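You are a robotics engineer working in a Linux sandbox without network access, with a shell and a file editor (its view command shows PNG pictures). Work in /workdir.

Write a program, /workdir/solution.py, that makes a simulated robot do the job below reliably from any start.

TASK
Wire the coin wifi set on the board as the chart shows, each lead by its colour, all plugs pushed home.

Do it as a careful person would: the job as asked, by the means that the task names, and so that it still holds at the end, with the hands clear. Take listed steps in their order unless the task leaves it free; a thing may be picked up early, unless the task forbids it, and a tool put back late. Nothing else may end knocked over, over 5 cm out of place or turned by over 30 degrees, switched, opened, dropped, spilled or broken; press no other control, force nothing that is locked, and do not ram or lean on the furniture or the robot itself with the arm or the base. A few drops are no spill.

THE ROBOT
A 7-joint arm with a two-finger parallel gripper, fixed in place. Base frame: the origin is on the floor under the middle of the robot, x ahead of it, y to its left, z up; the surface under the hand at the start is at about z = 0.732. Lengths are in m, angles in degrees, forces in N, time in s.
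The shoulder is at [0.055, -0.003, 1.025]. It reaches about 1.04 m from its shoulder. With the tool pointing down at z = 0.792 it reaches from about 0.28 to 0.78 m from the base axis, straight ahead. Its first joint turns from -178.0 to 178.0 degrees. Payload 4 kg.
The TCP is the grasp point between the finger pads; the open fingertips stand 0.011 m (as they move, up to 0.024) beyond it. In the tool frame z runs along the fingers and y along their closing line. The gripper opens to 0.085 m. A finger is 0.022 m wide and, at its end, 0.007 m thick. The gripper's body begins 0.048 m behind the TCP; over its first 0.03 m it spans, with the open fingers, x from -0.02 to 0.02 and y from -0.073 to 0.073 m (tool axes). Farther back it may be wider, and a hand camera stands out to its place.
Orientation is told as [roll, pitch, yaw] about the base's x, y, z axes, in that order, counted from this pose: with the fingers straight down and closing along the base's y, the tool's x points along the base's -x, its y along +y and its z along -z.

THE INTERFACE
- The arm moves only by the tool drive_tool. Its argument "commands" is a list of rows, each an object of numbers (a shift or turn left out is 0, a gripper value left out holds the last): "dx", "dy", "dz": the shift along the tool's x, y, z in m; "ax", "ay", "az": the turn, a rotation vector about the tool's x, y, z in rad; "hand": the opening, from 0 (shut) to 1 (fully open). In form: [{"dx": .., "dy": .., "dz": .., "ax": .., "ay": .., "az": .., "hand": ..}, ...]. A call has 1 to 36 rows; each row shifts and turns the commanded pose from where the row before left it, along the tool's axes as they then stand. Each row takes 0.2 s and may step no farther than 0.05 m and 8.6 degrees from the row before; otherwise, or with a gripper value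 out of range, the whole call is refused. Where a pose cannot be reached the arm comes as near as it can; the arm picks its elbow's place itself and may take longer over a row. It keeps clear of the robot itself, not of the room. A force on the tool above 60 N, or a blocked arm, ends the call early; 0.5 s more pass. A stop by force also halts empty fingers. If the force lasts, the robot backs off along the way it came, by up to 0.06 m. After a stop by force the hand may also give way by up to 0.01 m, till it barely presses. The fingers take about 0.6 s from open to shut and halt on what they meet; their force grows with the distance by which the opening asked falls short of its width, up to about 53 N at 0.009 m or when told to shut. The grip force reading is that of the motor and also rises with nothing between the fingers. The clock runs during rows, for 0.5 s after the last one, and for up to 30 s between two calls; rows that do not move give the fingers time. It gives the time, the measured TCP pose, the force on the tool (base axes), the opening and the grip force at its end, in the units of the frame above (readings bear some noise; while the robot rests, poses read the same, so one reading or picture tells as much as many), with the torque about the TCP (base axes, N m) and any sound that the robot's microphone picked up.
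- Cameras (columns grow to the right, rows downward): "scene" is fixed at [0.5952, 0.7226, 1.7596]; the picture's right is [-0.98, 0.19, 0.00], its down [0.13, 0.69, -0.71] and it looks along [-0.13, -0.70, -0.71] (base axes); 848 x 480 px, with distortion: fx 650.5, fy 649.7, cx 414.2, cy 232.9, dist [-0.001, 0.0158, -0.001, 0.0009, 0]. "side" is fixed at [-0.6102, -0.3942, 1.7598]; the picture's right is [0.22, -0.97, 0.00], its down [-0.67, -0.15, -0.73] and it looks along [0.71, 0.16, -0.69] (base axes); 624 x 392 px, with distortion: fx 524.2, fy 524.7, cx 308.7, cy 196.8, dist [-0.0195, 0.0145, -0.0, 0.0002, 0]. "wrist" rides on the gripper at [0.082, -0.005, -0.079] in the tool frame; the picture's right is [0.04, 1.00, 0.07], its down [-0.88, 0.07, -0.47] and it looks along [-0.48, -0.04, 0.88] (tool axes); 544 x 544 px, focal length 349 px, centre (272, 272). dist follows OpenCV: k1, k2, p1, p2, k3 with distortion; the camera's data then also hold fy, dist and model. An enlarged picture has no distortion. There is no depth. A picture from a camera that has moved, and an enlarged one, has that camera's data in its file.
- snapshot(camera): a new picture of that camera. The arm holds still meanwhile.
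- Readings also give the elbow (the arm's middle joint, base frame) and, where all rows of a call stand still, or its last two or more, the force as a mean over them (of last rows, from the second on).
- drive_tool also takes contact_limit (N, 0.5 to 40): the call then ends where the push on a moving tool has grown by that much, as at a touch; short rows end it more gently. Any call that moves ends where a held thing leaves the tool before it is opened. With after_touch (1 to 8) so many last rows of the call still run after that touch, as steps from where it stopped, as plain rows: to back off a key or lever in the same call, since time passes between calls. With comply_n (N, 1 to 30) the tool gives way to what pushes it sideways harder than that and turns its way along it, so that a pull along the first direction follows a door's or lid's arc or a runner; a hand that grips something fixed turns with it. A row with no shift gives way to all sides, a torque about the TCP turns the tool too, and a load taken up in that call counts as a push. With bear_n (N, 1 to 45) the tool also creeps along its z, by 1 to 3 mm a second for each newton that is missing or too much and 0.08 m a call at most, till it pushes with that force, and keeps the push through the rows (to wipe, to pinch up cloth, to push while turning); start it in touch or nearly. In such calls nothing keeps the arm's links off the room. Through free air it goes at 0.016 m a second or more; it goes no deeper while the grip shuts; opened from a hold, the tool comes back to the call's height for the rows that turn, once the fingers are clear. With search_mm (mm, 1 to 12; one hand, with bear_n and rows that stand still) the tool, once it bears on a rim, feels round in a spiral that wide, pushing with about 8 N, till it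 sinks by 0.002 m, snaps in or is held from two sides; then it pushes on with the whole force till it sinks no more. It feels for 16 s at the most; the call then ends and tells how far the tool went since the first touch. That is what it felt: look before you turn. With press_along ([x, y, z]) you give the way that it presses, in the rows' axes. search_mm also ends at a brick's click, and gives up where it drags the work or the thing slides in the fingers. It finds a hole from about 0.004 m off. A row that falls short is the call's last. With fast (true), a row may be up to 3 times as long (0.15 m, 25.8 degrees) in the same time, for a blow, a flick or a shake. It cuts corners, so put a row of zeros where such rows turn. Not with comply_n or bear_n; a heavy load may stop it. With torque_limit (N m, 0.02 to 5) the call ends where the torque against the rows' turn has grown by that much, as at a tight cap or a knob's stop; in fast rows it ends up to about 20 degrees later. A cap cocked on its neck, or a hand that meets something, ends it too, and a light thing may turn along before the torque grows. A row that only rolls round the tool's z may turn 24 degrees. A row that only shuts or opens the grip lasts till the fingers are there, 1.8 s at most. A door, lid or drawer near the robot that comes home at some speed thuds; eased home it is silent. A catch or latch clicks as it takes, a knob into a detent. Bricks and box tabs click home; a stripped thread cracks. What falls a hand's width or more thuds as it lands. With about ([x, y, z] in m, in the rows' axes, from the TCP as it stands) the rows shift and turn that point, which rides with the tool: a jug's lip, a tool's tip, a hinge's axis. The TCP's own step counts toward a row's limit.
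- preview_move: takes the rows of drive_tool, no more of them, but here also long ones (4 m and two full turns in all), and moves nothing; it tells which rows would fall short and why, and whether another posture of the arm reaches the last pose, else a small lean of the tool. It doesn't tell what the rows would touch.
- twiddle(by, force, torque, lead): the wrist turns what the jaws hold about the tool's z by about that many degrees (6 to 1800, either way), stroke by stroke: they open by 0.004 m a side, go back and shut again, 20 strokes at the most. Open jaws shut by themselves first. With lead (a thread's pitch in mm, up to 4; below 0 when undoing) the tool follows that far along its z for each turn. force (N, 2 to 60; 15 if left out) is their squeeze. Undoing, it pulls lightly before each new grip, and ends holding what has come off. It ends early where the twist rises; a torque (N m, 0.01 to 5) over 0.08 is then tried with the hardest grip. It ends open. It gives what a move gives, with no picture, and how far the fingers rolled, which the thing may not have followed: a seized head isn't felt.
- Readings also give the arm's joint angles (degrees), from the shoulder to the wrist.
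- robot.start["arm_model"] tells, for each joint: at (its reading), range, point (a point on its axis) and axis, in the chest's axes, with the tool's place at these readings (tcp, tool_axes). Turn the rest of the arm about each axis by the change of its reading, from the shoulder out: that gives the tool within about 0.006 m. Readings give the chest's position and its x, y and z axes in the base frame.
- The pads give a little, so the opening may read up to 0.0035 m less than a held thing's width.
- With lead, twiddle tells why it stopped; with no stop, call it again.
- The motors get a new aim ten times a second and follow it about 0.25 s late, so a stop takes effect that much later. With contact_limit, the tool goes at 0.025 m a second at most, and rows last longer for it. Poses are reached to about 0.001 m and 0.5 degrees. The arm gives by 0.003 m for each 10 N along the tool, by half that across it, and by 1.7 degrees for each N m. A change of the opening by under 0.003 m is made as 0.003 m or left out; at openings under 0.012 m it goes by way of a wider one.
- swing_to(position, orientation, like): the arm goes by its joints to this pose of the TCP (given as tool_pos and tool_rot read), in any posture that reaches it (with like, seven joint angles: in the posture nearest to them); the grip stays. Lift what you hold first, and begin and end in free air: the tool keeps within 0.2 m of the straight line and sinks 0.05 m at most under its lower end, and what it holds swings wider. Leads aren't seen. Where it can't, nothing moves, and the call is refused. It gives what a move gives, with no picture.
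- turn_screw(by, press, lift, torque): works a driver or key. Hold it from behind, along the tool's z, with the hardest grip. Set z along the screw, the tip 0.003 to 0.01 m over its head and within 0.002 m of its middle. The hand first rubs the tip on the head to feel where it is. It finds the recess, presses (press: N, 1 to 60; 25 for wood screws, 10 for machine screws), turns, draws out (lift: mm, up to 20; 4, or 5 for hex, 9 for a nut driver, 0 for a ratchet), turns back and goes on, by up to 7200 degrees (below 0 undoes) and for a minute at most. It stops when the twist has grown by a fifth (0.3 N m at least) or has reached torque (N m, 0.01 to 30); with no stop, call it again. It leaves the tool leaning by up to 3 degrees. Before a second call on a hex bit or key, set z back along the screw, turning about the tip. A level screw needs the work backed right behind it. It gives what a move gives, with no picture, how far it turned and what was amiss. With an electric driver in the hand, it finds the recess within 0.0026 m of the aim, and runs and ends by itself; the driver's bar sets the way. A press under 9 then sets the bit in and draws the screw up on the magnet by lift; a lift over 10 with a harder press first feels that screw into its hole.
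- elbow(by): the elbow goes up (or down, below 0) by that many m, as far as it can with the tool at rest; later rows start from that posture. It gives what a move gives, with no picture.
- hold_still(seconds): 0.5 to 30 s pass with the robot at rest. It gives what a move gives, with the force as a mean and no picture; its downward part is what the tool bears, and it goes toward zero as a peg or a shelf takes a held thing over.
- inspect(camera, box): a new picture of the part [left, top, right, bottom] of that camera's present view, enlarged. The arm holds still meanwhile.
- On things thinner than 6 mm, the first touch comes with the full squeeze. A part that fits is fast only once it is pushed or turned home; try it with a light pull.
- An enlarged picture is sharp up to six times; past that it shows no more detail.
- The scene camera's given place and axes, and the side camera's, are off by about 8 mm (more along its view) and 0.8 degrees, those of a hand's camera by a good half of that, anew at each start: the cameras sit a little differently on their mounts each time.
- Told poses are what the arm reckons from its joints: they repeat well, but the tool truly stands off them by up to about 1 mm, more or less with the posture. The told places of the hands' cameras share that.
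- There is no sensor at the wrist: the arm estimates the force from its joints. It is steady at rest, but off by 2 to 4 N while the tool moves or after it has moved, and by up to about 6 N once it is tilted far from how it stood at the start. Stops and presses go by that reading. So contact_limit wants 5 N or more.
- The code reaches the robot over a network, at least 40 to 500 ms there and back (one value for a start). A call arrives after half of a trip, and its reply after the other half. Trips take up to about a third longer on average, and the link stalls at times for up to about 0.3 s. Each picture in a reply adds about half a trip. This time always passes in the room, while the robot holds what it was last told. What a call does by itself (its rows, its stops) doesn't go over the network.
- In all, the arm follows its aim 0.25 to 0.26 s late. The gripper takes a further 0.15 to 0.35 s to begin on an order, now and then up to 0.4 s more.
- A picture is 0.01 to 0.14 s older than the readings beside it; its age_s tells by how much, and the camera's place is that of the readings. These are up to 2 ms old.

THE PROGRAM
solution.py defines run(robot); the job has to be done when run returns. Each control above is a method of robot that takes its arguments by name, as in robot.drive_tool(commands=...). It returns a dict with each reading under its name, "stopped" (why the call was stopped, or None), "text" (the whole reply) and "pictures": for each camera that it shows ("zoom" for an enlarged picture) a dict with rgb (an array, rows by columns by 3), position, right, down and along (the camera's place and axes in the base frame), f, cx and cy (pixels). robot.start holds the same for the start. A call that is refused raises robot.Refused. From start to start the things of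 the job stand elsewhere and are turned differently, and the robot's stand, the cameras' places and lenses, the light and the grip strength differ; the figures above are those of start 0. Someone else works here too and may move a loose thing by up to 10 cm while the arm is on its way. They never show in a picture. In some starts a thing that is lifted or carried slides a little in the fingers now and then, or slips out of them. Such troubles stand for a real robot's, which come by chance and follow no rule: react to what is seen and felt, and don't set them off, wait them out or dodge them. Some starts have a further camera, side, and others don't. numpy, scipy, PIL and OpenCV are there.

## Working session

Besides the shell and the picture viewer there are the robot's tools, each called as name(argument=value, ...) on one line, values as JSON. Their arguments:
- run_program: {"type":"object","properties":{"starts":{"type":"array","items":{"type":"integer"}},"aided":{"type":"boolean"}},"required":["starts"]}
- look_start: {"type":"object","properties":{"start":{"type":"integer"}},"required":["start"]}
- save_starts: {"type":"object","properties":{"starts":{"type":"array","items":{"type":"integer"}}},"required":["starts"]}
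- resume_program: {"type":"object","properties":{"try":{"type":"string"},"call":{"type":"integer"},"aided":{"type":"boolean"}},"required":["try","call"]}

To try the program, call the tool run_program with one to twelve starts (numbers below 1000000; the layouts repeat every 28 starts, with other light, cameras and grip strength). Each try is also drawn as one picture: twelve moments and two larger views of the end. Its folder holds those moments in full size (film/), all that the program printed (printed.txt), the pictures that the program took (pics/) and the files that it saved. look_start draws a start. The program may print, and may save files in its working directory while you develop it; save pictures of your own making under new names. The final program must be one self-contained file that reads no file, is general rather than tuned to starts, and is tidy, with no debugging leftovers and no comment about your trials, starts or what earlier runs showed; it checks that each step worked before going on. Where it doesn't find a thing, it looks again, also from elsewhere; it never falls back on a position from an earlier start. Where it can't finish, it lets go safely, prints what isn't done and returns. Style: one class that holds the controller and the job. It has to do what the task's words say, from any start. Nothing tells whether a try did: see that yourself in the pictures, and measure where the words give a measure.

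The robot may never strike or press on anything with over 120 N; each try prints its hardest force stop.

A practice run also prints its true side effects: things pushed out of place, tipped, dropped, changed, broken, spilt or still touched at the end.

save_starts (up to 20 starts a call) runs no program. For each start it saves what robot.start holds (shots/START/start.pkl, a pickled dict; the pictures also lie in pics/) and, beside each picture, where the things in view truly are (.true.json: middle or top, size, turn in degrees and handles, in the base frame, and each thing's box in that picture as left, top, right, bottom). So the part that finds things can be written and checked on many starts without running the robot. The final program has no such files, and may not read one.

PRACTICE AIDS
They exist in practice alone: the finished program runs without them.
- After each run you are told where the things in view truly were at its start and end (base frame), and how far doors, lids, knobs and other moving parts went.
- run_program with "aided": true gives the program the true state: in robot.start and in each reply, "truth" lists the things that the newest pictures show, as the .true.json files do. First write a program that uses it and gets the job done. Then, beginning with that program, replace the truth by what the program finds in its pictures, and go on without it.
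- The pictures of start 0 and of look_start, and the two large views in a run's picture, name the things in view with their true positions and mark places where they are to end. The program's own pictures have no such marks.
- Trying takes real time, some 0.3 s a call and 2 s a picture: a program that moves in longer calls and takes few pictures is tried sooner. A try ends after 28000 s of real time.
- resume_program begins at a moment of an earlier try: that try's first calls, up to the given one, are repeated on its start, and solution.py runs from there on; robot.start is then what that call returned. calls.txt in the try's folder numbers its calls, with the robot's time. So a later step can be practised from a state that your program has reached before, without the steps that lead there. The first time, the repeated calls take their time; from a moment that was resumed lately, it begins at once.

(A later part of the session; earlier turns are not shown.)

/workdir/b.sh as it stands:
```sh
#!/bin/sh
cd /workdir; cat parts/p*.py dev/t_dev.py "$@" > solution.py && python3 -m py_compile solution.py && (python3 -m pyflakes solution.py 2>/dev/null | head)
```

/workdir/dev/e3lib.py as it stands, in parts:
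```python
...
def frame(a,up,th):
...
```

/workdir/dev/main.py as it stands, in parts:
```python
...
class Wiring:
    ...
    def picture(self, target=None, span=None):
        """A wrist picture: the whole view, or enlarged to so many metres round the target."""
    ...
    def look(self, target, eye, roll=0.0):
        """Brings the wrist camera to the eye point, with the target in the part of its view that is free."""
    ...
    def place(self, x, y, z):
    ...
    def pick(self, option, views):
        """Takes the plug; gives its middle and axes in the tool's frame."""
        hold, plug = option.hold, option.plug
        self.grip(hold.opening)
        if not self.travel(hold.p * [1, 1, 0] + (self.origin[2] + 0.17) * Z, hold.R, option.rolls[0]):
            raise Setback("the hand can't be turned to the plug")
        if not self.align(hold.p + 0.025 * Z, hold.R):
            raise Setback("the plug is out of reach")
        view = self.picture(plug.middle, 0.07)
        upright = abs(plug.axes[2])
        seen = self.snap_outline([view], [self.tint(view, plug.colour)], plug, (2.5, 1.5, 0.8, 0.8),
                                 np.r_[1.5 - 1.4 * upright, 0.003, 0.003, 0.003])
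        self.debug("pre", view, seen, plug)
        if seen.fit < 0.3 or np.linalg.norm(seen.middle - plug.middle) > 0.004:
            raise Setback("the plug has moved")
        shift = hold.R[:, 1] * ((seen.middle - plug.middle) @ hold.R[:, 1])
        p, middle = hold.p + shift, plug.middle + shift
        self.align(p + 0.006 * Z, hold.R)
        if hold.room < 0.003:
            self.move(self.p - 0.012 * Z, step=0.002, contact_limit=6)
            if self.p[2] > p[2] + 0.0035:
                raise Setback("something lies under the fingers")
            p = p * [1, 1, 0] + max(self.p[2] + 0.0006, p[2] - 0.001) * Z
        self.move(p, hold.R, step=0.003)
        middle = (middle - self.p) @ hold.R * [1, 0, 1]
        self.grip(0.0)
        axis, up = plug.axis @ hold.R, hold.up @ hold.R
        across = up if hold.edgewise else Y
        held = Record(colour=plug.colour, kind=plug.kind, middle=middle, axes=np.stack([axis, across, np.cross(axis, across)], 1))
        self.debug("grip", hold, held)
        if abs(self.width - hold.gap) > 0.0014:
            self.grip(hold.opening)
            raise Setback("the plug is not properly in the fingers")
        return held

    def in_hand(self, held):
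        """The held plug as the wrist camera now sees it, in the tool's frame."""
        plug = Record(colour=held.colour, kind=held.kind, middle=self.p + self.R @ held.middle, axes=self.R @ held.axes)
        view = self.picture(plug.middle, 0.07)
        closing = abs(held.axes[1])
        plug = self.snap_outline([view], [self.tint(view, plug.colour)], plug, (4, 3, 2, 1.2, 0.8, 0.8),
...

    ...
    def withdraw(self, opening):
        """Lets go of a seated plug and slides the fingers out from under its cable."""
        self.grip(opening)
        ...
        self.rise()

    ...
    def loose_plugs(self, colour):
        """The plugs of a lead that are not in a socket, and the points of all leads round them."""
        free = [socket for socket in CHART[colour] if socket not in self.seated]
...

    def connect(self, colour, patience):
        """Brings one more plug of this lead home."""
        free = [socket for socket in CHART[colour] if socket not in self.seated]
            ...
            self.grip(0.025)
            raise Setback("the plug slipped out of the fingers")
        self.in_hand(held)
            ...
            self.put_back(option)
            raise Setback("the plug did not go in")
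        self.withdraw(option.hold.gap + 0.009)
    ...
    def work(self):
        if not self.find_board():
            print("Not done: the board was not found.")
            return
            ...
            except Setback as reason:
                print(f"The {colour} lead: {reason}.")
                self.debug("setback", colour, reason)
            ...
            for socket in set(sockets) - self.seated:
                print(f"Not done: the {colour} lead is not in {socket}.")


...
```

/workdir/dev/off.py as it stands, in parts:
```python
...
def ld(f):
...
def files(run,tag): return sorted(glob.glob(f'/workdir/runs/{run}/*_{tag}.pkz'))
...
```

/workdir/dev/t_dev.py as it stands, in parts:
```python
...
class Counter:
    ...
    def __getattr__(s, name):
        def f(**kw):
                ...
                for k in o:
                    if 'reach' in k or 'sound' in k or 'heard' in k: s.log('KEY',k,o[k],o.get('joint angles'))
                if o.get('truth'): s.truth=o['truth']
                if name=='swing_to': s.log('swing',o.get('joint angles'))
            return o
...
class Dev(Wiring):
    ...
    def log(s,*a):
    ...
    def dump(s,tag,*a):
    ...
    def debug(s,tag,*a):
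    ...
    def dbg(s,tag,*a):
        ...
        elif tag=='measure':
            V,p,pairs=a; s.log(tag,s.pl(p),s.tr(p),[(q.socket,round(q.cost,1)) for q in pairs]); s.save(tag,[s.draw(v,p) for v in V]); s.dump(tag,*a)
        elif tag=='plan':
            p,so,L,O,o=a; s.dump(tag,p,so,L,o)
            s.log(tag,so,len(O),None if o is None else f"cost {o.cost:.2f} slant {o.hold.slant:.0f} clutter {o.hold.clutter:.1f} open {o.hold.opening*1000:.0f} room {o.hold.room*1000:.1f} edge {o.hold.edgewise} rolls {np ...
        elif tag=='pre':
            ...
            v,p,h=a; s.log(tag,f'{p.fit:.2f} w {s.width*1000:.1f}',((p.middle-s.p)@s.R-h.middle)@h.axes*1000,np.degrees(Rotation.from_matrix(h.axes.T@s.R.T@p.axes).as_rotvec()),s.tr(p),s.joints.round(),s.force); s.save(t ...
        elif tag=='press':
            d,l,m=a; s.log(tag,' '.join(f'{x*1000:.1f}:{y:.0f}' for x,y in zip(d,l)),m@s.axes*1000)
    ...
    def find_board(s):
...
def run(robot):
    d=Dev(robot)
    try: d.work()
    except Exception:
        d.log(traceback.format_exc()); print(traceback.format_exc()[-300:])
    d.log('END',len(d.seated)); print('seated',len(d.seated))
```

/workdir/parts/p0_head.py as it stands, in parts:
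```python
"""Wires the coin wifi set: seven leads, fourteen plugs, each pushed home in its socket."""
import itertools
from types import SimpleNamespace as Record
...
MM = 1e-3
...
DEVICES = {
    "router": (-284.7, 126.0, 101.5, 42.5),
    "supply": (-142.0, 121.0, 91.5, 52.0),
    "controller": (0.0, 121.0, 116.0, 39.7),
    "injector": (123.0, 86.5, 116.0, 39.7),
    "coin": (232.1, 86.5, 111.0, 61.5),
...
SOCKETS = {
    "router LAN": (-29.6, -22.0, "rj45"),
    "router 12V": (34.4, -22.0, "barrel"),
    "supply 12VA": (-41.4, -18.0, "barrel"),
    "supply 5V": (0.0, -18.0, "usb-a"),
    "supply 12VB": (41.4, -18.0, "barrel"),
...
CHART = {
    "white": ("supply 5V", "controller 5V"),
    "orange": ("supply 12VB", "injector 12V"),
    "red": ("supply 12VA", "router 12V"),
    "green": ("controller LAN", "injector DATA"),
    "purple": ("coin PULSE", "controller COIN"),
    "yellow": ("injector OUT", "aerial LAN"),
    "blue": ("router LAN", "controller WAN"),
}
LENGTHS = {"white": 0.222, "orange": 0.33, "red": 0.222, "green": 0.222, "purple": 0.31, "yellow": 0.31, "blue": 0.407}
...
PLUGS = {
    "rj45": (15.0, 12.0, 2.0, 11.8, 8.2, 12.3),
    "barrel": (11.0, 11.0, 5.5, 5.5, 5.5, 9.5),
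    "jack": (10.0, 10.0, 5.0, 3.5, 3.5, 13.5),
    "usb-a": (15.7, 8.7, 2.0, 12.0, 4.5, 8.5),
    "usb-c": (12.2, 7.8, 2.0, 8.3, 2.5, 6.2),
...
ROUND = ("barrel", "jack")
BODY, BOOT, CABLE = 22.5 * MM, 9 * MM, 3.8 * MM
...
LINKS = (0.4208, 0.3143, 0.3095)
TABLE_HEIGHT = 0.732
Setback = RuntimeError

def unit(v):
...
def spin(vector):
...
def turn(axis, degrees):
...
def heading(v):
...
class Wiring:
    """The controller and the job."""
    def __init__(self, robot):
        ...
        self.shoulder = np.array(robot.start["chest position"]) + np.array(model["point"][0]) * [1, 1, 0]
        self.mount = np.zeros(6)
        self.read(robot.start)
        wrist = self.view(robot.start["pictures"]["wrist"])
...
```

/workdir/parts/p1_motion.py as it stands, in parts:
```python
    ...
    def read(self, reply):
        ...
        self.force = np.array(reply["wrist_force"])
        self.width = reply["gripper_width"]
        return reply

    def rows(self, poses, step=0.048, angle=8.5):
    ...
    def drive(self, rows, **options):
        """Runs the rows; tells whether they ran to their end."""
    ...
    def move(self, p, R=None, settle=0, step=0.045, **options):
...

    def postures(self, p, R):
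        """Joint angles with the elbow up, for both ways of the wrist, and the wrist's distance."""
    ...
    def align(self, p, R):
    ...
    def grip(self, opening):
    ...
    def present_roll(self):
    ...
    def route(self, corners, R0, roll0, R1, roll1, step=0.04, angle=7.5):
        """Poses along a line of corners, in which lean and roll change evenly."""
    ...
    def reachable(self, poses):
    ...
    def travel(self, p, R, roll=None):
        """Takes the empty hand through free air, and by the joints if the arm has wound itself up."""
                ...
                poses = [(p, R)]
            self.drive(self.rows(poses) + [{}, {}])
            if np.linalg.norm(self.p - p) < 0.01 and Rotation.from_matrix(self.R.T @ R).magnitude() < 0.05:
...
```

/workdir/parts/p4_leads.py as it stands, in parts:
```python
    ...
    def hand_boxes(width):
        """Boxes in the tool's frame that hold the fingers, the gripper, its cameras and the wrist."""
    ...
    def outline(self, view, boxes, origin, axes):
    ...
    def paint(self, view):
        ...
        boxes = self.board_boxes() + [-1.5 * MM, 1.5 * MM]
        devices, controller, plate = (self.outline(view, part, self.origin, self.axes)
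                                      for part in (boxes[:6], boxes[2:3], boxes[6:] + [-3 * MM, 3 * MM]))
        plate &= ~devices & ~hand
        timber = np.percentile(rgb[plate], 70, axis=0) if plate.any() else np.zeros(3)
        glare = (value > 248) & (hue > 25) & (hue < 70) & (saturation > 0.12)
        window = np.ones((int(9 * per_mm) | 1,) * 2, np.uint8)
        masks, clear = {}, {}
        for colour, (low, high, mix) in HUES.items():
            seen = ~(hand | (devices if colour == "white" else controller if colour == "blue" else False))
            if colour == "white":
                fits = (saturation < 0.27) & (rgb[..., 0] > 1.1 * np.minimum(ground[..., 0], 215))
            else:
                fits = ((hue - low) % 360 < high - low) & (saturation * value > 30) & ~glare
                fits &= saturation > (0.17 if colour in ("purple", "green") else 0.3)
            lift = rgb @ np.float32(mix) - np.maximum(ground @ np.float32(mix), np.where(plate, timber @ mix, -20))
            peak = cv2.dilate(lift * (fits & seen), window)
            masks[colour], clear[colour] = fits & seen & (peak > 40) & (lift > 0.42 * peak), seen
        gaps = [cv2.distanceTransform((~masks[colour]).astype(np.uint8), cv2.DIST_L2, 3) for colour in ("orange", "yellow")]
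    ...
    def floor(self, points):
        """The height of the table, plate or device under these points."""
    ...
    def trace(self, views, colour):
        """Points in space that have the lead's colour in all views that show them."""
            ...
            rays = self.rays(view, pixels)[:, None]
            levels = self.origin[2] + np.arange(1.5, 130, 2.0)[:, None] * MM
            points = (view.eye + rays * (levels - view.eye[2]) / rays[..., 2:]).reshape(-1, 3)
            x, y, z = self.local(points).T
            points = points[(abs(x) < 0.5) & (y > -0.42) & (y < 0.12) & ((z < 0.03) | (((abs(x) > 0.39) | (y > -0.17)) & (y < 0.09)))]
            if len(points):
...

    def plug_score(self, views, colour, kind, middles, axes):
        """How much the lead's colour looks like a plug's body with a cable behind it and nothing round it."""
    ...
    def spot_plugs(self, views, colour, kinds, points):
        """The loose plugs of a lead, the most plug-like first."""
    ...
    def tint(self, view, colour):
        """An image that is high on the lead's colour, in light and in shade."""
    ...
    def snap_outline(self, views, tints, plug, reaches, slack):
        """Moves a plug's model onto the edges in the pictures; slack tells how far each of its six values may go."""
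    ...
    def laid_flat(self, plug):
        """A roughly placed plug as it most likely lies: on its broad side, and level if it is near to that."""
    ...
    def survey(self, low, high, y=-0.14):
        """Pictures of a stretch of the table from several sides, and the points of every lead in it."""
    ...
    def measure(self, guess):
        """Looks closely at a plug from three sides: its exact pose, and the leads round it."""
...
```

View /workdir/pics/a.png

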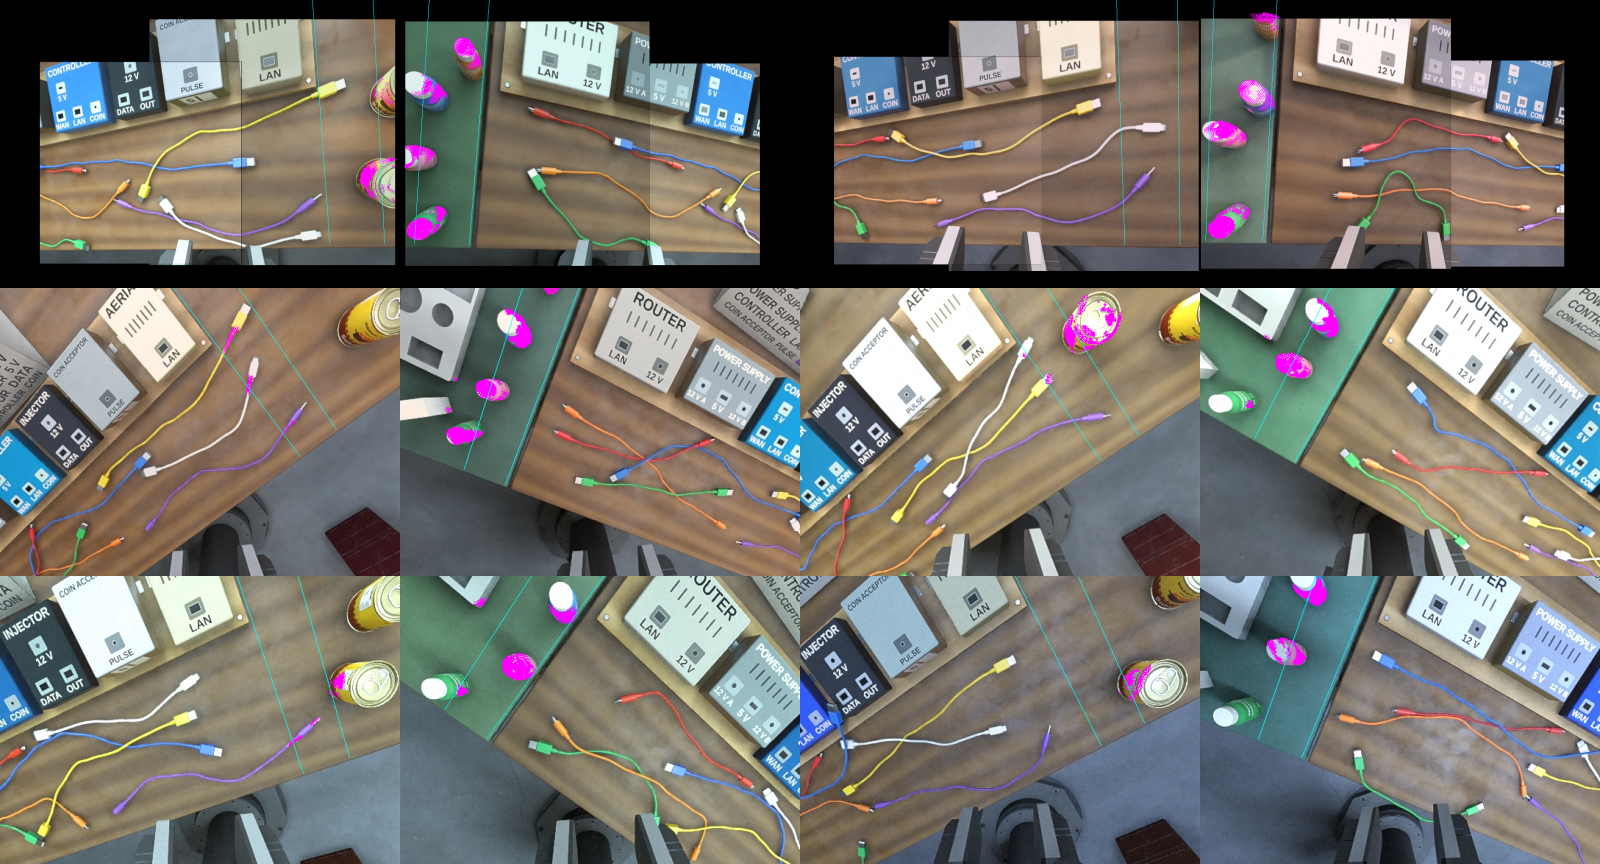

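```bash
cd /workdir && python3 - <<'E'
def sub(p,a,b,n=1):
    s=open(p).read(); assert s.count(a)>=1,(p,a); open(p,'w').write(s.replace(a,b) if n==0 else s.replace(a,b,n))
sub('parts/p0_head.py','''        self.mount = np.zeros(6)
        self.read''','''        self.mount, self.sounds = np.zeros(6), ""
        self.read''')
sub('parts/p0_head.py','''TABLE_HEIGHT = 0.732
''','''TABLE_HEIGHT, CLEAR = 0.732, 0.19
''')
sub('parts/p1_motion.py','''        self.width = reply["gripper_width"]
''','''        self.width = reply["gripper_width"]
        self.sounds += reply.get("heard") or ""
''')
sub('parts/p1_motion.py','''    def postures(self''','''    def follow(self, poses, step=0.048):
        """Drives through the poses, and raises the elbow whenever it has swung low."""
        rows = self.rows(poses, step) + [{}, {}]
        for i in range(0, len(rows), 12):
            if not self.drive(rows[i:i + 12]):
                return False
            if self.joints[1] > 70 and abs(self.joints[2]) > 40:
                with contextlib.suppress(self.robot.Refused):
                    self.read(self.robot.elbow(by=0.1))
        return True

    def postures(self''')
sub('parts/p1_motion.py',"self.drive(self.rows(poses) + [{}, {}])","self.follow(poses)")
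sub('parts/p0_head.py',"import itertools","import contextlib\nimport itertools")
p='parts/p4_leads.py'
sub(p,'''        devices, controller, plate = (self.outline(view, part, self.origin, self.axes)
                                      for part in (boxes[:6], boxes[2:3], boxes[6:] + [-3 * MM, 3 * MM]))
''','''        frames = [self.local(mouth)[:, None] + np.outer([13, 11.5, 0], [-MM, MM]) for mouth in self.sockets.values()]
        devices, controller, pale, plate = (self.outline(view, part, self.origin, self.axes) for part in (
            boxes[:6], boxes[2:3], frames + [boxes[0], boxes[4], boxes[5]], boxes[6:] + [-3 * MM, 3 * MM]))
''')
sub(p,'''            seen = ~(hand | (devices if colour == "white" else controller if colour == "blue" else False))
            if colour == "white":
                fits = (saturation < 0.27) & (rgb[..., 0] > 1.1 * np.minimum(ground[..., 0], 215))
''','''            seen = ~(hand | (pale if colour == "white" else controller if colour == "blue" else False))
            level, base = rgb @ np.float32(mix), ground @ np.float32(mix)
            if colour == "white":
                fits = (saturation < 0.27) & (rgb[..., 0] > 1.1 * np.minimum(ground[..., 0], 215))
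                unprinted, plain = (cv2.morphologyEx(level, cv2.MORPH_OPEN, kernel) for kernel in (
                    cv2.getStructuringElement(cv2.MORPH_ELLIPSE, window(2.6).shape), window(19)))
                level, base = np.where(devices, unprinted, level), np.where(devices, np.maximum(plain, base), base)
''')
sub(p,'''            lift = rgb @ np.float32(mix) - np.maximum(ground @ np.float32(mix), np.where(plate, timber @ mix, -20))
            peak = cv2.dilate(lift * (fits & seen), window)
''','''                base = cv2.dilate(base, window(40)) if high < 90 else base
            lift = level - np.maximum(base, np.where(plate, timber @ mix, -20))
            peak = cv2.dilate(lift * (fits & seen), window(9))
''')
sub(p,'''        window = np.ones((int(9 * per_mm) | 1,) * 2, np.uint8)
        masks, clear = {}, {}
''','''        masks, clear = {}, {}

        def window(size):
            return np.ones((int(size * per_mm) | 1,) * 2, np.uint8)

''')
sub(p,'''    def plug_score(self''','''    def thin(self, points):
        """Fewer points of a lead, without the false ones that stand over its lying parts."""
        height = points[:, 2] - self.floor(points)
        lying = cKDTree(points[height < 0.003, :2]).query(points[:, :2])[0] < 0.002
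        return np.unique(np.round(points[~lying | (height < 0.005) | (height > 0.035)] / 0.003), axis=0) * 0.003

    def plug_score(self''')
sub(p,"points = points[(abs(x) < 0.5) & (y > -0.42) & (y < 0.12) & ((z < 0.03) | (((abs(x) > 0.39) | (y > -0.17)) & (y < 0.09)))]",
"points = points[(x > -0.41) & (x < 0.5) & (y > -0.42) & (y < 0.12) & ((z < 0.03) | ((y > -0.17) & (y < 0.09)))]")
sub(p,"np.arange(1.5, 130, 2.0)","np.arange(1.5, 150, 2.0)")
E
cat > parts/p5_plan.py <<'E'

    # ------------------------------------------------------------------ planning

    def relief(self, points, ends=(-0.415, 0.45)):
        """The height of everything rigid under these points; the ground behind and beside the board counts as taken."""
        x, y, _ = self.local(points).T
        beside = np.maximum(np.clip(3 * (y - 0.085), 0, 0.3), 0.11 * ((x < ends[0]) | (x > ends[1])))
        height = np.maximum(self.floor(points), self.origin[2] + beside)
        for socket in self.seated:
            near = np.linalg.norm(points[:, :2] - self.sockets[socket][:2], axis=1) < 0.013
            height[near] = self.sockets[socket][2] + BODY + BOOT + 0.005
        return height

    def hand_points(self, opening):
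        """Points on the surface of the fingers, and of the rest of the hand."""
        groups = [], []
        for box in self.hand_boxes(opening):
            finger = box[2, 1] > 0
            lines = [np.linspace(low, high, 2 + int((high - low) / (0.008 if finger else 0.02))) for low, high in box]
            grid = np.array(list(itertools.product(*lines)))
            groups[not finger].append(grid[(grid[..., None] == box).any((1, 2))])
        return [np.vstack(group) for group in groups]

    def clutter(self, p, R, opening, points, back=Z):
        """What it costs that the hand meets these points of leads on the last of its way to a pose."""
        boxes = np.vstack([self.hand_boxes(opening), [[(-0.011, 0.011), (-opening / 2, opening / 2), (-0.03, 0.0235)]]])
        inside = np.zeros((len(points), len(boxes)), bool)
        for rise in (0, 0.01, 0.025):
            local = ((points - p - rise * back) @ R)[:, None]
            inside |= ((local > boxes[..., 0]) & (local < boxes[..., 1])).all(-1)
        fingers = boxes[:, 2, 1] > 0
        return 3 * min(1, inside[:, fingers].any(1).sum() / 25) + min(1, inside[:, ~fingers].any(1).sum() / 200)

    def strain(self, p, R, roll, rest):
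        """What a pose costs for nearness to the arm's limits and to rigid things; infinite if it is barred."""
        (joints, _), reach = self.postures(p, R)
        points = p + rest @ R.T
        room = (points[:, 2] - self.relief(points)).min()
        if not 0.255 < reach < 0.728 or joints[5] > 118 or room < 0.004:
            return np.inf
        excess = np.array([(0.32 - reach) / 0.05, (reach - 0.69) / 0.04, (joints[5] - 100) / 18, (0.016 - room) / 0.015,
                           (abs(roll) - 120) / 90])
        return (np.maximum(excess, 0) ** 2).sum()

    def rolls(self, p, R):
        roll = self.roll(p, R)[1]
        return [value for value in (roll, roll - 360 * np.sign(roll)) if abs(value) < 200]

    def above(self, p):
        return np.r_[p[:2], self.origin[2] + CLEAR]

    def holds(self, plug):
        """The ways to take a plug by the rear of its body, with the tool at a slant to it."""
        width, thickness = np.array(PLUGS[plug.kind][:2]) * MM * self.scale
        axis, level = plug.axis, unit(np.cross(Z, plug.axis))
        lines = [turn(axis, angle) @ level for angle in range(-60, 91, 30)] + [plug.axes[:, 1], plug.axes[:, 2]]
        for k, line in enumerate(lines):
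            if abs(line[2]) > 0.6 or any(abs(line @ other) > 0.997 for other in lines[:k]):
                continue
            skew = 0.0 if plug.kind in ROUND else np.arccos(min(1, abs(line @ plug.axes[:, 1])))
            edgewise = skew > np.arctan2(thickness, width)
            gap, depth, skew = (thickness, width, np.pi / 2 - skew) if edgewise else (width, thickness, skew)
            for side, slant, way in itertools.product((1, -1), np.radians(np.arange(30, 81, 5)), (1, -1)):
                up = side * np.cross(axis, line)
                z, ahead = axis * np.cos(slant) - up * np.sin(slant), axis * np.sin(slant) + up * np.cos(slant)
                if z[2] < -0.45:
                    heel = plug.middle + axis * (BODY * self.scale / 2 - 0.003 - 0.022 * np.sin(slant)) - up * (depth / 2 - MM)
                    R = np.stack([np.cross(way * line, z), way * line, z], 1)
                    yield Record(p=heel + 0.011 * ahead - 0.0235 * z, R=R, up=up, gap=gap, edgewise=edgewise,
                                 slant=np.degrees(slant), span=gap * np.cos(skew) + depth * np.sin(skew),
                                 cost=((np.degrees(slant) - 45) / 35) ** 2 + (2.2 * skew) ** 2 + 0.5 * (R[:, 0] @ axis > 0))

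    def seat(self, plug, hold, socket, swerve):
        """The tool's pose with the held plug home, the tool leaning back toward the robot and swerved about the socket."""
        up = -turn(Z, swerve) @ self.axes[:, 1]
        change = np.stack([-Z, up, np.cross(-Z, up)], 1) @ np.stack([plug.axis, hold.up, np.cross(plug.axis, hold.up)])
        return self.sockets[socket] + BODY * self.scale / 2 * Z + change @ (hold.p - plug.middle), change @ hold.R

    def anchor(self, colour):
        """The mouth of the socket that already holds one end of the lead."""
        return next((self.sockets[socket] for socket in CHART[colour] if socket in self.seated), None)

    def neighbours(self, plug, leads):
        """The points of leads round a plug, without those that the plug itself gives."""
        kept = []
        for colour, points in leads.items():
            own, offsets = colour == plug.colour, points - plug.middle
            spine = np.linspace(-0.036 if own else -0.018, 0.024, 16)[:, None] * plug.axis
            apart = np.linalg.norm((offsets[:, None] - spine) * [1, 1, 0.3], axis=-1).min(1)
            reach = np.where(points[:, 2] > self.origin[2] + 0.02, 0.2, 0.05)
            kept.append(points[(apart > (0.014 if own else PLUGS[plug.kind][0] * MM / 2 + MM)) & (np.linalg.norm(offsets, axis=1) < reach)])
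        return np.vstack(kept)

    def options(self, plug, socket, leads):
        """All pairs of a hold and a seat that seem free and within reach, the best first."""
        near, anchor, mouth = self.neighbours(plug, leads), self.anchor(plug.colour), self.sockets[socket]
        others = np.vstack([points for colour, points in leads.items() if colour != plug.colour])
        others = others[(others[:, 2] > self.origin[2] + 0.02) & (np.linalg.norm(others - mouth, axis=1) < 0.16)]
        rest, fingers, found = self.hand_points(0.025)[1], self.hand_points(0.0)[0], []
        for hold in self.holds(plug):
            starts = [(self.strain(hold.p, hold.R, roll, rest), roll) for roll in self.rolls(hold.p, hold.R)]
            if not np.isfinite(starts[0][0]):
                continue
            openings = []
            for margin, cost in ((0.009, 0.0), (0.005, 0.3)):
                spread = (hold.span + margin) / 2 * Y
                tips = hold.p + np.vstack([fingers[fingers[:, 1] >= 0] + spread, fingers[fingers[:, 1] <= 0] - spread]) @ hold.R.T
                room = (tips[:, 2] - self.relief(tips, (-1, 1))).min()
                if room > -2.5 * MM:
                    cost += self.clutter(hold.p, hold.R, hold.span + margin, near) + max(0, -MM - room) / MM
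                    openings.append((cost, hold.span + margin, room))
            if not openings:
                continue
            hold.clutter, hold.opening, hold.room = min(openings)
            for swerve in range(-50, 51, 25) if plug.kind in ROUND else (-90, 90) if hold.edgewise else (0,):
                p, R = self.seat(plug, hold, socket, swerve)
                into_loop = 0 if anchor is None else max(0, unit(R[:2, 2]) @ unit((mouth - anchor)[:2]) - 0.2)
                shared = hold.cost + hold.clutter + (swerve / 110) ** 2 + (4 * into_loop) ** 2
                shared += 0.3 * self.clutter(p, R, hold.gap, others, -R[:, 2])
                for (start, roll0), roll1 in itertools.product(starts, self.rolls(p, R)):
                    cost = shared + start + self.strain(p, R, roll1, rest) + ((roll1 - roll0) / 260) ** 2
                    if cost < 8:
                        found.append(Record(plug=plug, socket=socket, hold=hold, p=p, R=R, rolls=(roll0, roll1), swerve=swerve, cost=cost))
        return sorted(found, key=lambda option: option.cost)

    def effort(self, plug, socket, leads):
        return min([8] + [option.cost for option in self.options(plug, socket, leads)])

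    def tow(self, plug, socket, other):
        """A way point that leaves the lead's other plug well out on the table, and what that way costs."""
        start, goal = self.local(plug.middle)[:2], self.local(self.sockets[socket])
        tail = self.local(other.middle - 0.02 * other.axis)[:2]
        reach = LENGTHS[plug.colour] - 0.045 - goal[2]
        vias = np.array([(start + goal[:2]) / 2] + [(x, y) for x in np.clip(goal[0] + np.arange(-0.2, 0.21, 0.04), -0.3, 0.34)
                                                    for y in (-0.14, -0.19, -0.24)])
        ends = np.tile(tail, (len(vias), 1))
        for a, b in ((start, vias), (vias, goal[:2])):
            for t in np.linspace(0, 1, 30):
                pull = a + t * (b - a) - ends
                ends += unit(pull) * np.maximum(np.linalg.norm(pull, axis=1, keepdims=True) - reach, 0)
        length = np.linalg.norm(vias - start, axis=1) + np.linalg.norm(vias - goal[:2], axis=1)
        slack = 1 - np.linalg.norm(ends - goal[:2], axis=1) / reach
        cost = length + np.linalg.norm(ends - tail, axis=1) + (np.maximum(ends[:, 1] + 0.14, 0) / 0.05) ** 2 + 2 * slack ** 2
        return cost.min(), self.place(*vias[cost.argmin()], 0.07) if cost.argmin() else None

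    def backed(self, p, R, back):
        """The pose from which the hand slides in along its fingers, a little more upright."""
        return p - back * R[:, 2], spin(-4 * back * self.roll(p, R)[0]) @ R

    def carry_route(self, option, via, leads):
        """Poses that lead the held plug from where it lies to just over its socket, as low as is safe."""
        hold, plug = option.hold, option.plug
        tip = (plug.middle + (BODY / 2 + PLUGS[plug.kind][5] * MM) * self.scale * plug.axis - hold.p) @ hold.R
        hover = option.p + (PLUGS[plug.kind][5] * MM + 0.012) * Z
        aside = abs(np.sin(np.radians(option.swerve)))
        entry = [self.backed(hover, option.R, back) for back in np.linspace(0.04 + 0.04 * aside, 0, 5)]
        corners = [hold.p + 0.04 * Z] + ([] if via is None else [via]) + [entry[0][0] - 0.05 * self.axes[:, 1], entry[0][0]]
        poses = [(corners[0], hold.R)] + self.route(corners, hold.R, option.rolls[0], entry[0][1], option.rolls[1], 0.018, 6)

        def cells(points):
            return tuple(np.clip(self.local(points)[:, :2] / 0.01 + 60, 0, 119).astype(int).T)

        canopy = np.zeros((120, 120))
        for colour, points in leads.items():
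            if colour != plug.colour and self.anchor(colour) is not None:
                np.maximum.at(canopy, cells(points), np.minimum(points[:, 2] - 0.012, self.origin[2] + 0.12))
        canopy = cv2.dilate(canopy, np.ones((3, 3)))
        points = np.vstack(self.hand_points(hold.gap) + [tip + 0.006 * np.vstack([np.eye(3), -np.eye(3)])])
        lifts = np.array([max(0, (np.maximum(self.relief(q), canopy[cells(q)]) - q[:, 2]).max() + 0.008)
                          for q in (p + points @ R.T for p, R in poses)])
        apart = abs(np.subtract.outer(np.arange(len(poses)), np.arange(len(poses))))
        lifts = (lifts - 0.012 * np.maximum(apart - 1, 0)).max(1)
        return [(p + lift * Z, R) for (p, R), lift in zip(poses, lifts)] + entry[1:]

    def can_follow(self, p, R, roll, onward):
        """Whether the arm can come down to this pose from where it is, and go on through the others."""
        return self.reachable(self.route([self.p, self.above(p)], self.R, self.present_roll(), R, roll) + [(p, R)] * 4 + onward)

    def choose(self, options, via, leads):
        """The best option whose whole way the arm can follow."""
        for _ in range(min(10, len(options))):
            option = min(options, key=lambda option: option.cost)
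            option.route = self.carry_route(option, via, leads)
            if self.can_follow(option.hold.p, option.hold.R, option.rolls[0], option.route + [(option.p - 0.004 * Z, option.R)]):
                return option
            options = [other for other in options if other is not option]
            for other in options:
                other.cost += 0.6 * (np.abs(np.subtract(other.rolls, option.rolls)).max() < 35)
        return None

    def free_place(self, colour, socket, leads):
        """Where a loose plug of this lead would lie well to be taken to the socket."""
        anchor, places = self.anchor(colour), []
        for angle in (-75, -55, -35, 0, 35, 55, 75):
            axis = -turn(Z, angle) @ self.axes[:, 1]
            if anchor is None:
                middle = self.place(0.7 * self.local(self.sockets[socket])[0], -0.13, 0) + 0.09 * axis
            else:
                x, y, z = self.local(anchor)
                middle = self.place(x, y, 0) + axis * min(LENGTHS[colour] - 0.03 - z, (0.22 + y) / np.cos(np.radians(angle)))
            plug = self.laid_flat(Record(colour=colour, kind=SOCKETS[socket][2], middle=middle, axis=axis))
            x, y, _ = self.local(middle)
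            plug.cost = self.effort(plug, socket, {**leads, colour: np.zeros((0, 3))}) + 20 * max(0, y + 0.16) + 40 * max(0, abs(x) - 0.33)
            plug.cost += sum(np.linalg.norm(middle - spot) < 0.04 for spot in self.failed)
            places.append(plug)
        return min(places, key=lambda plug: plug.cost)

    def pinches(self, colour, plug, leads):
        """Ways to take a lead by its cable, the best first: near the loose plug if that is known, else far from the fixed end."""
        own, anchor, found = leads[colour], self.anchor(colour), []
        fingers, rest = self.hand_points(0.016)
        tree = cKDTree(own)
        for seed in own[np.unique(np.round(own / 0.012), axis=0, return_index=True)[1]]:
            middle = own[tree.query_ball_point(seed, 0.008)].mean(0)
            stretch = own[tree.query_ball_point(middle, 0.016), :2] - middle[:2]
            spread, directions = np.linalg.eigh(stretch.T @ stretch / len(stretch))
            if spread[0] > 0.003 ** 2 or spread[1] < 0.006 ** 2:
                continue
            onward = plug.middle - middle if plug else middle - (own.mean(0) if anchor is None else anchor)
            axis = np.r_[directions[:, 1], 0] * np.copysign(1, directions[:, 1] @ onward[:2])
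            cost = abs(np.linalg.norm(onward) - 0.035) / 0.025 if plug else (LENGTHS[colour] - np.linalg.norm(onward)) / 0.05
            near = self.neighbours(Record(colour=colour, kind="jack", middle=middle, axis=axis), leads)
            for way, lean in itertools.product((1, -1), (0, -20, 20)):
                line = way * np.cross(Z, axis)
                z = turn(line, lean) @ -Z
                p, R = middle - 0.014 * z, np.stack([np.cross(line, z), line, z], 1)
                tips = p + fingers @ R.T
                lift = max(0, (self.relief(tips) - tips[:, 2]).max())
                if lift < 0.0105:
                    roll = self.roll(p, R)[1]
                    total = cost + abs(lean) / 40 + self.strain(p + lift * Z, R, roll, rest) + self.clutter(p + lift * Z, R, 0.016, near)
                    total += (roll / 200) ** 2 + sum(np.linalg.norm(middle - spot) < 0.012 for spot in self.failed)
                    found.append(Record(cost=total, middle=middle, axis=axis, p=p + lift * Z, R=R, roll=roll, span=np.linalg.norm(onward)))
        return sorted((pinch for pinch in found if np.isfinite(pinch.cost)), key=lambda pinch: pinch.cost)
E
cat > parts/p6_job.py <<'E'

    # ------------------------------------------------------------------ handling a plug

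    def rise(self):
        if self.p[2] < self.origin[2] + CLEAR - 0.01:
            self.move(self.above(self.p), step=0.025)

    def pick(self, option):
        """Takes the plug; gives its middle and axes in the tool's frame."""
        hold, plug = option.hold, option.plug
        self.grip(hold.opening)
        if not self.travel(self.above(hold.p), hold.R, option.rolls[0]):
            raise Setback("the hand can't be turned to the plug")
        if not self.align(hold.p + 0.025 * Z, hold.R):
            raise Setback("the plug is out of reach")
        view = self.picture(plug.middle, 0.07)
        upright = abs(plug.axes[2])
        seen = self.snap_outline([view], [self.tint(view, plug.colour)], plug, (2.5, 1.5, 0.8, 0.8),
                                 np.r_[1.5 - 1.4 * upright, 0.003, 0.003, 0.003])
        self.debug("pre", view, seen, plug)
        if seen.fit < 0.3 or np.linalg.norm(seen.middle - plug.middle) > 0.004:
            raise Setback("the plug has moved")
        shift = hold.R[:, 1] * ((seen.middle - plug.middle) @ hold.R[:, 1])
        p, middle = hold.p + shift, plug.middle + shift
        self.align(p + 0.006 * Z, hold.R)
        if hold.room < 0.003:
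            self.move(self.p - 0.012 * Z, step=0.002, contact_limit=6)
            if self.p[2] > p[2] + 0.0035:
                raise Setback("something lies under the fingers")
            p = p * [1, 1, 0] + max(self.p[2] + 0.0006, p[2] - 0.001) * Z
        self.move(p, hold.R, step=0.003)
        middle = (middle - self.p) @ hold.R * [1, 0, 1]
        self.grip(0.0)
        axis, up = plug.axis @ hold.R, hold.up @ hold.R
        across = up if hold.edgewise else Y
        held = Record(colour=plug.colour, kind=plug.kind, middle=middle, axes=np.stack([axis, across, np.cross(axis, across)], 1))
        self.debug("grip", hold, held)
        if abs(self.width - hold.gap) > 0.0014:
            self.grip(hold.opening)
            raise Setback("the plug is not properly in the fingers")
        return held

    def in_hand(self, held):
        """The held plug as the wrist camera now sees it, in the tool's frame."""
        plug = Record(colour=held.colour, kind=held.kind, middle=self.p + self.R @ held.middle, axes=self.R @ held.axes)
        view = self.picture(plug.middle, 0.07)
        view.width += 0.003
        closing = abs(held.axes[1])
        plug = self.snap_outline([view], [self.tint(view, plug.colour)], plug, (4, 3, 2, 1.2, 0.8, 0.8),
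                                 np.r_[1, 1, 1, 0.002 + 0.05 * closing])
        self.debug("hand", view, plug, held)
        return Record(colour=held.colour, kind=held.kind, middle=(plug.middle - self.p) @ self.R, axes=self.R.T @ plug.axes, fit=plug.fit)

    def ease(self, rest):
        """Takes the push off the tool."""
        for _ in range(5):
            if self.force[2] < rest[2] + 4:
                break
            self.move(self.p + (self.force - rest)[2] / 2200 * Z, step=0.005)

    def press(self, tip, mouth, length, search):
        """Pushes the plug down, feeling round for the opening; tells how deep it went."""
        rest, start = self.force, self.p
        self.drive([{}, {}], bear_n=40, search_mm=search, press_along=(-self.R[2]).tolist())
        depth = mouth[2] - (self.p + self.R @ tip)[2]
        self.debug("search", depth, self.force - rest, self.p - start)
        self.ease(rest)
        return depth

    def insert(self, held, option):
        """Pushes the held plug home; tells whether it snapped in."""
        length, mouth = PLUGS[held.kind][5] * MM * self.scale, self.sockets[option.socket]
        tip = held.middle + (BODY * self.scale / 2 + length) * held.axes[:, 0]
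        R = spin(np.cross(option.R @ held.axes[:, 0], -Z)) @ option.R
        ahead, snaps = unit(R[:, 2] * [1, 1, 0]), self.sounds.count("snap")
        for offset in (-0.5 * MM, -3 * MM, 2.5 * MM):
            if not self.align(mouth + offset * ahead + 0.003 * Z - R @ tip, R):
                return False
            depth = self.press(tip, mouth, length, 4)
            if self.sounds.count("snap") == snaps and depth > 0.004:
                self.grip(option.hold.gap + 0.006)
                self.move(self.p + 0.005 * Z, settle=1)
                self.grip(0.0)
                tip = tip - 0.005 * self.R[2]
                self.press(tip, mouth, length, 1)
            if self.sounds.count("snap") > snaps:
                return True
            self.move(self.p + max(0.0, mouth[2] + 0.005 - (self.p + self.R @ tip)[2]) * Z, step=0.005)
        return False

    def withdraw(self, opening):
        """Lets go of a seated plug and slides the fingers out from under its cable."""
        self.grip(opening)
        self.follow([self.backed(self.p, self.R, back) for back in (0.03, 0.07, 0.11)], 0.012)
        self.rise()

    def put_back(self, option):
        """Carries the plug back along its way and lays it down."""
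        reached = np.argmin([np.linalg.norm(p - self.p) for p, _ in option.route])
        self.follow(option.route[reached::-1] + [(option.hold.p + 0.025 * Z, option.hold.R)], 0.02)
        self.move(self.p - 0.022 * Z, step=0.003, contact_limit=6)
        self.grip(option.hold.opening + 0.004)

    def draw_out(self, colour, plug, socket, leads):
        """Takes a lead by its cable and lays its loose end on a free part of the table."""
        goal, anchor = self.free_place(colour, socket, leads), self.anchor(colour)
        for pinch in self.pinches(colour, plug, leads)[:8]:
            end = goal.middle - goal.axis * (pinch.span if plug else 0.03)
            if not plug and anchor is not None:
                end -= goal.axis * max(0, np.linalg.norm((end - anchor)[:2]) - max(pinch.span, 0.09))
            yaw = (heading(goal.axis) - heading(pinch.axis) + 180) % 360 - 180
            drift = heading(pinch.p - self.shoulder) - heading(end - self.shoulder)
            roll = np.clip(pinch.roll + drift + np.clip(yaw, -100, 100), -140, 140)
            R = turn(Z, roll - drift - pinch.roll) @ pinch.R
            level = self.origin[2] + (0.16 if self.local(pinch.p)[1] > -0.075 else max(0.08, self.local(pinch.p)[2] + 0.02))
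            corners = [np.r_[pinch.p[:2], level], np.r_[end[:2], min(level, self.origin[2] + 0.11)]]
            way = [(corners[0], pinch.R)] + self.route(corners, pinch.R, pinch.roll, R, roll, 0.015, 6)
            way.append((np.r_[end[:2], self.origin[2] + 0.04], R))
            if not self.can_follow(pinch.p, pinch.R, pinch.roll, way):
                continue
            self.failed.append(pinch.middle)
            self.grip(0.016)
            if self.travel(self.above(pinch.p), pinch.R, pinch.roll) and self.align(pinch.p + 0.02 * Z, pinch.R):
                if not self.move(pinch.p - 0.003 * Z, step=0.003, contact_limit=6):
                    self.move(self.p + 0.5 * MM * Z)
                self.grip(0.0)
                self.debug("pinch", pinch, goal)
                self.drive(self.rows(way, 0.015), contact_limit=12)
                self.grip(0.022)
            return

    def loose_plugs(self, colour):
        """The plugs of a lead that are not in a socket, and the points of all leads round them."""
        free = [socket for socket in CHART[colour] if socket not in self.seated]
        kinds = sorted({SOCKETS[socket][2] for socket in free})
        for extent in ([self.extents.pop(colour)] if colour in self.extents else []) + [(-0.33, 0.33)]:
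            views, leads = self.survey(*extent)
            for other in CHART:
                if other not in self.extents and extent[1] - extent[0] > 0.6 and self.anchor(other) is None:
                    ends = self.spot_plugs(views, other, [SOCKETS[CHART[other][0]][2]], leads[other])[:2]
                    if len(ends) == 2:
                        self.extents[other] = sorted(self.local(plug.middle)[0] for plug in ends)
            plugs = [plug for plug in self.spot_plugs(views, colour, kinds, leads[colour])
                     if all(np.linalg.norm(plug.middle - self.sockets[socket] - 0.02 * Z) > 0.025 for socket in self.seated)]
            plugs = plugs[:len(free)]
            self.debug("survey", views, leads, plugs)
            if len(plugs) == len(free) and plugs[-1].score > 0.72:
                places = [self.local(plug.middle)[0] for plug in plugs]
                self.extents[colour] = min(places), max(places)
                break
        return plugs, {name: self.thin(points) for name, points in leads.items()}

    def plan(self, colour, patience):
        """Finds a loose plug of the lead and a way to bring it to a socket; shifts the lead if there is none."""
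        free = [socket for socket in CHART[colour] if socket not in self.seated]
        plugs, leads = self.loose_plugs(colour)
        pairs = []
        for plug in plugs:
            other = next((other for other in plugs if other is not plug), None)
            doubt = 4 * max(0, 0.88 - plug.score) + sum(np.linalg.norm(plug.middle - spot) < 0.01 for spot in self.failed)
            costs = {socket: 0.5 * free.index(socket) + self.tow(plug, socket, other)[0] + self.effort(self.laid_flat(plug), socket, leads)
                     if other else 0 for socket in free if SOCKETS[socket][2] == plug.kind}
            pairs.append(Record(cost=doubt + min(costs.values()), plug=plug, socket=min(costs, key=costs.get), other=other))
        awkward = []
        for pair in sorted(pairs, key=lambda pair: pair.cost):
            self.failed.append(pair.plug.middle)
            plug, views = self.measure(pair.plug)
            self.debug("measure", views, plug, pairs)
            if plug.fit < 0.35:
                continue
            socket = pair.socket if SOCKETS[pair.socket][2] == plug.kind else next(s for s in free if s != pair.socket)
            for name, points in leads.items():
                close = self.thin(self.trace(views, name))
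                leads[name] = np.vstack([points[np.linalg.norm(points - plug.middle, axis=1) > 0.04],
                                         close[np.linalg.norm(close - plug.middle, axis=1) <= 0.04]])
            options = self.options(plug, socket, leads)
            option = self.choose([option for option in options if option.cost < patience], pair.other and self.tow(plug, socket, pair.other)[1], leads)
            self.debug("plan", plug, socket, leads, options, option)
            if option:
                return option
            awkward.append((plug, socket))
        self.draw_out(colour, *(awkward[0] if awkward else (None, free[0])), leads)
        raise Setback("its plug did not lie so that it could be taken")

    def connect(self, colour, patience):
        """Brings one more plug of this lead home."""
        option = self.plan(colour, patience)
        held = self.pick(option)
        self.in_hand(held)
        arrived = self.follow(option.route, 0.02)
        if self.width < option.hold.gap - 0.004:
            self.grip(0.025)
            raise Setback("the plug slipped out of the fingers")
        self.in_hand(held)
        if not (arrived and self.insert(held, option)):
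            self.put_back(option)
            raise Setback("the plug did not go in")
        self.seated.add(option.socket)
        self.withdraw(option.hold.gap + 0.009)
        x, reach = self.local(self.sockets[option.socket])[0], LENGTHS[colour] / 2 - 0.05
        self.extents[colour] = (x + np.clip(np.mean(self.extents.get(colour, x)) - x, -reach, reach),) * 2
        self.debug("seated", option.socket)

    # ------------------------------------------------------------------ the job

    def check_sockets(self):
        """Looks at every plug that was pushed home."""
        for pair in zip(list(DEVICES)[::2], list(DEVICES)[1::2]):
            x, views = np.mean([DEVICES[name][0] for name in pair]) * MM, {name: [] for name in pair}
            for side, back in ((-0.15, 0.06), (0, 0.2), (0.15, 0.06)):
                self.look(self.place(x, -0.01, 0.055), self.place(x + side, -back, 0.33))
                for name in pair:
                    views[name].append(self.picture(self.place(DEVICES[name][0] * MM, -0.01, 0.06), 0.14))
            self.debug("check", views)

    def work(self):
        if not self.find_board():
            print("Not done: the board was not found.")
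            return
        for attempt in range(2):
            for colour, sockets in CHART.items():
                setbacks = 0
                while setbacks < 3 and not self.seated >= set(sockets):
                    try:
                        self.connect(colour, 3 + 1.5 * setbacks + attempt)
                    except Setback as reason:
                        print(f"The {colour} lead: {reason}.")
                        setbacks += 1
                        self.rise()
                        self.debug("setback", colour, reason)
        self.check_sockets()
        for colour, sockets in CHART.items():
            for socket in set(sockets) - self.seated:
                print(f"Not done: the {colour} lead is not in {socket}.")


def run(robot):
    Wiring(robot).work()
E
python3 - <<'E'
def sub(p,a,b):
    s=open(p).read(); assert s.count(a)>=1,(p,a); open(p,'w').write(s.replace(a,b,1))
sub('/workdir/parts/p0_head.py','''    "purple": ("coin PULSE", "controller COIN"),''','''    "purple": ("controller COIN", "coin PULSE"),''')
sub('/workdir/parts/p0_head.py','''("router LAN", "controller WAN"),''','''("controller WAN", "router LAN"),''')
p='/workdir/dev/t_dev.py'
sub(p,"        elif tag=='press':","""        elif tag=='search':
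            d,f,m=a; s.log(tag,f'depth {d*1000:.1f}',f@s.axes,m@s.axes*1000,{k:v for k,v in s.reply.items() if k not in s.robot.start and k not in('heard','truth','force mean')},s.reply['stopped'])
        elif tag=='pinch':
            p,g=a; s.log(tag,f'cost {p.cost:.1f} w {s.width*1000:.1f}',s.local(p.middle)*1000,'span',round(p.span,3),'goal',s.local(g.middle)*1000,round(heading(g.axis@s.axes)),round(g.cost,1))
        elif tag=='check': s.dump(tag,*a)
        elif tag=='press':""")
sub(p,"if name=='swing_to': s.log('swing',o.get('joint angles'))","if name=='elbow': s.log('elbow',s.j,o.get('joint angles'))\n                s.j=o.get('joint angles')\n            elif 'fall short' in o['text']: s.log('preview',o['text'][:260].replace('\\n',' '))")
sub(p,"if 'reach' in k or 'sound' in k or 'heard' in k: s.log('KEY',k,o[k],o.get('joint angles'))","if 'reach' in k: s.log('REACH',o[k],o.get('joint angles'))\n                    if 'heard' in k: s.log('heard',name,o[k])")
sub(p,"[(q.socket,round(q.cost,1)) for q in pairs]","[float(round(q.cost,1)) for q in pairs]")
sub(p,"s.log(tag,so,len(O),None if o is None else","s.log(tag,so,len(O),f'NONE best {O[0].cost if O else 9:.1f}' if o is None else")
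sub(p,"""print(f"[{s.robot.n} t{s.reply['time']:.0f} w{time.time()-s.t0:.0f} c{time.process_time():.0f}]\"""","""print(f"{s.robot.n} t{s.reply['time']:.0f}\"""")
sub(p,"    d=Dev(robot)\n    try: d.work()","    d=Dev(robot)\n    try:\n        with contextlib.redirect_stdout(open('out.txt','w')): d.work()")
sub(p,"d.log('END',len(d.seated)); print('seated',len(d.seated))","import resource; d.log('END',len(d.seated),f'wall {time.time()-d.t0:.0f} cpu {time.process_time():.0f} MB',resource.getrusage(0).ru_maxrss//1024); print('seated',len(d.seated),'pops',d.sounds.count('pop'))")
E
./b.sh; cat > dev/o_plan.py <<'E'
from off import *
for run in sys.argv[1:]:
  for f in files(run,'plan'):
    w,(p,so,L,o)=ld(f); L={c:w.thin(P) for c,P in L.items()}; t=time.time(); O=w.options(p,so,L); t=time.time()-t
    q=O[0] if O else None
    if q and q.cost<1: continue
    print(os.path.basename(f)[:4],p.colour,(w.local(p.middle)*1000).round(),so,f'{t:.1f}s',len(O),q and f"{q.cost:.1f} s{q.hold.slant:.0f} c{q.hold.clutter:.1f} r{q.rolls[0]:.0f},{q.rolls[1]:.0f} {'B' if q.hold.R[:,0]@p.axis<0 else 'A'} sw{q.swerve}")
    if not q or q.cost>3:
        t=time.time(); g=w.free_place(p.colour,so,L); P=w.pinches(p.colour,p,L); print('   goal',(w.local(g.middle)*1000).round(),round(g.cost,1),len(P),P and (P[0].cost.round(1),P[0].span.round(3),(w.local(P[0].middle)*1000).round()),round(time.time()-t,1))
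E
cd dev; python3 o_plan.py 008_start0 008_start2
```

```text
0086 white [ 134. -220.    6.] supply 5V 0.1s 23 1.3 s50 c1.1 r-123,-15 B sw0
0383 green [ -88. -290.    5.] controller LAN 0.1s 19 1.3 s50 c0.5 r50,-0 B sw0
0537 yellow [  92. -188.    6.] injector OUT 0.1s 16 2.1 s65 c0.3 r-21,15 B sw0
0669 white [136. -74.  19.] supply 5V 0.2s 51 3.2 s45 c3.1 r46,-15 B sw0
   goal [ -30. -135.    4.] 1.4 12 (np.float64(0.2), np.float64(0.033), array([136., -67.,  51.])) 0.4
0827 green [-309. -194.    5.] injector DATA 0.2s 22 1.6 s55 c0.0 r177,11 B sw0
0919 yellow [392. -93.  10.] aerial LAN 0.1s 0 None
   goal [ 277. -220.    6.] 0.1 146 (np.float64(3.6), np.float64(0.12), array([284., -62.,  51.])) 1.2
1009 blue [-304. -153.    9.] controller WAN 0.1s 0 None
   goal [-176. -220.    6.] 0.6 351 (np.float64(0.1), np.float64(0.034), array([-286., -124.,    3.])) 3.3
1047 white [127. -77.  17.] supply 5V 0.1s 0 None
   goal [ -30. -135.    4.] 1.3 164 (np.float64(1.1), np.float64(0.042), array([ 95., -81.,  44.])) 1.7
1099 green [ -88. -290.    6.] controller LAN 0.1s 19 2.6 s50 c1.8 r50,-0 B sw0
1154 green [-173. -126.   14.] injector DATA 0.4s 0 None
   goal [   0. -184.    6.] 1.4 178 (np.float64(0.2), np.float64(0.033), array([-154., -103.,   27.])) 1.3
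1227 yellow [393. -94.  10.] aerial LAN 0.1s 0 None
   goal [ 277. -220.    6.] 0.1 71 (np.float64(1.5), np.float64(0.013), array([387., -88.,  20.])) 1.9
1266 blue [-317. -151.    7.] controller WAN 0.4s 20 1.0 s50 c0.3 r-106,-5 B sw0
0617 blue [  70. -110.    5.] controller WAN 0.0s 0 None
   goal [ -37. -214.    6.] 1.0 118 (np.float64(2.5), np.float64(0.093), array([ -23., -103.,    3.])) 1.1
1148 blue [  56. -147.    7.] controller WAN 0.2s 0 None
   goal [ -37. -214.    6.] 0.1 180 (np.float64(0.3), np.float64(0.04), array([  20., -130.,    6.])) 2.4
1257 blue [  56. -147.    7.] controller WAN 0.2s 0 None
   goal [ -37. -214.    6.] 0.1 178 (np.float64(0.3), np.float64(0.03), array([  29., -134.,    6.])) 2.2
```

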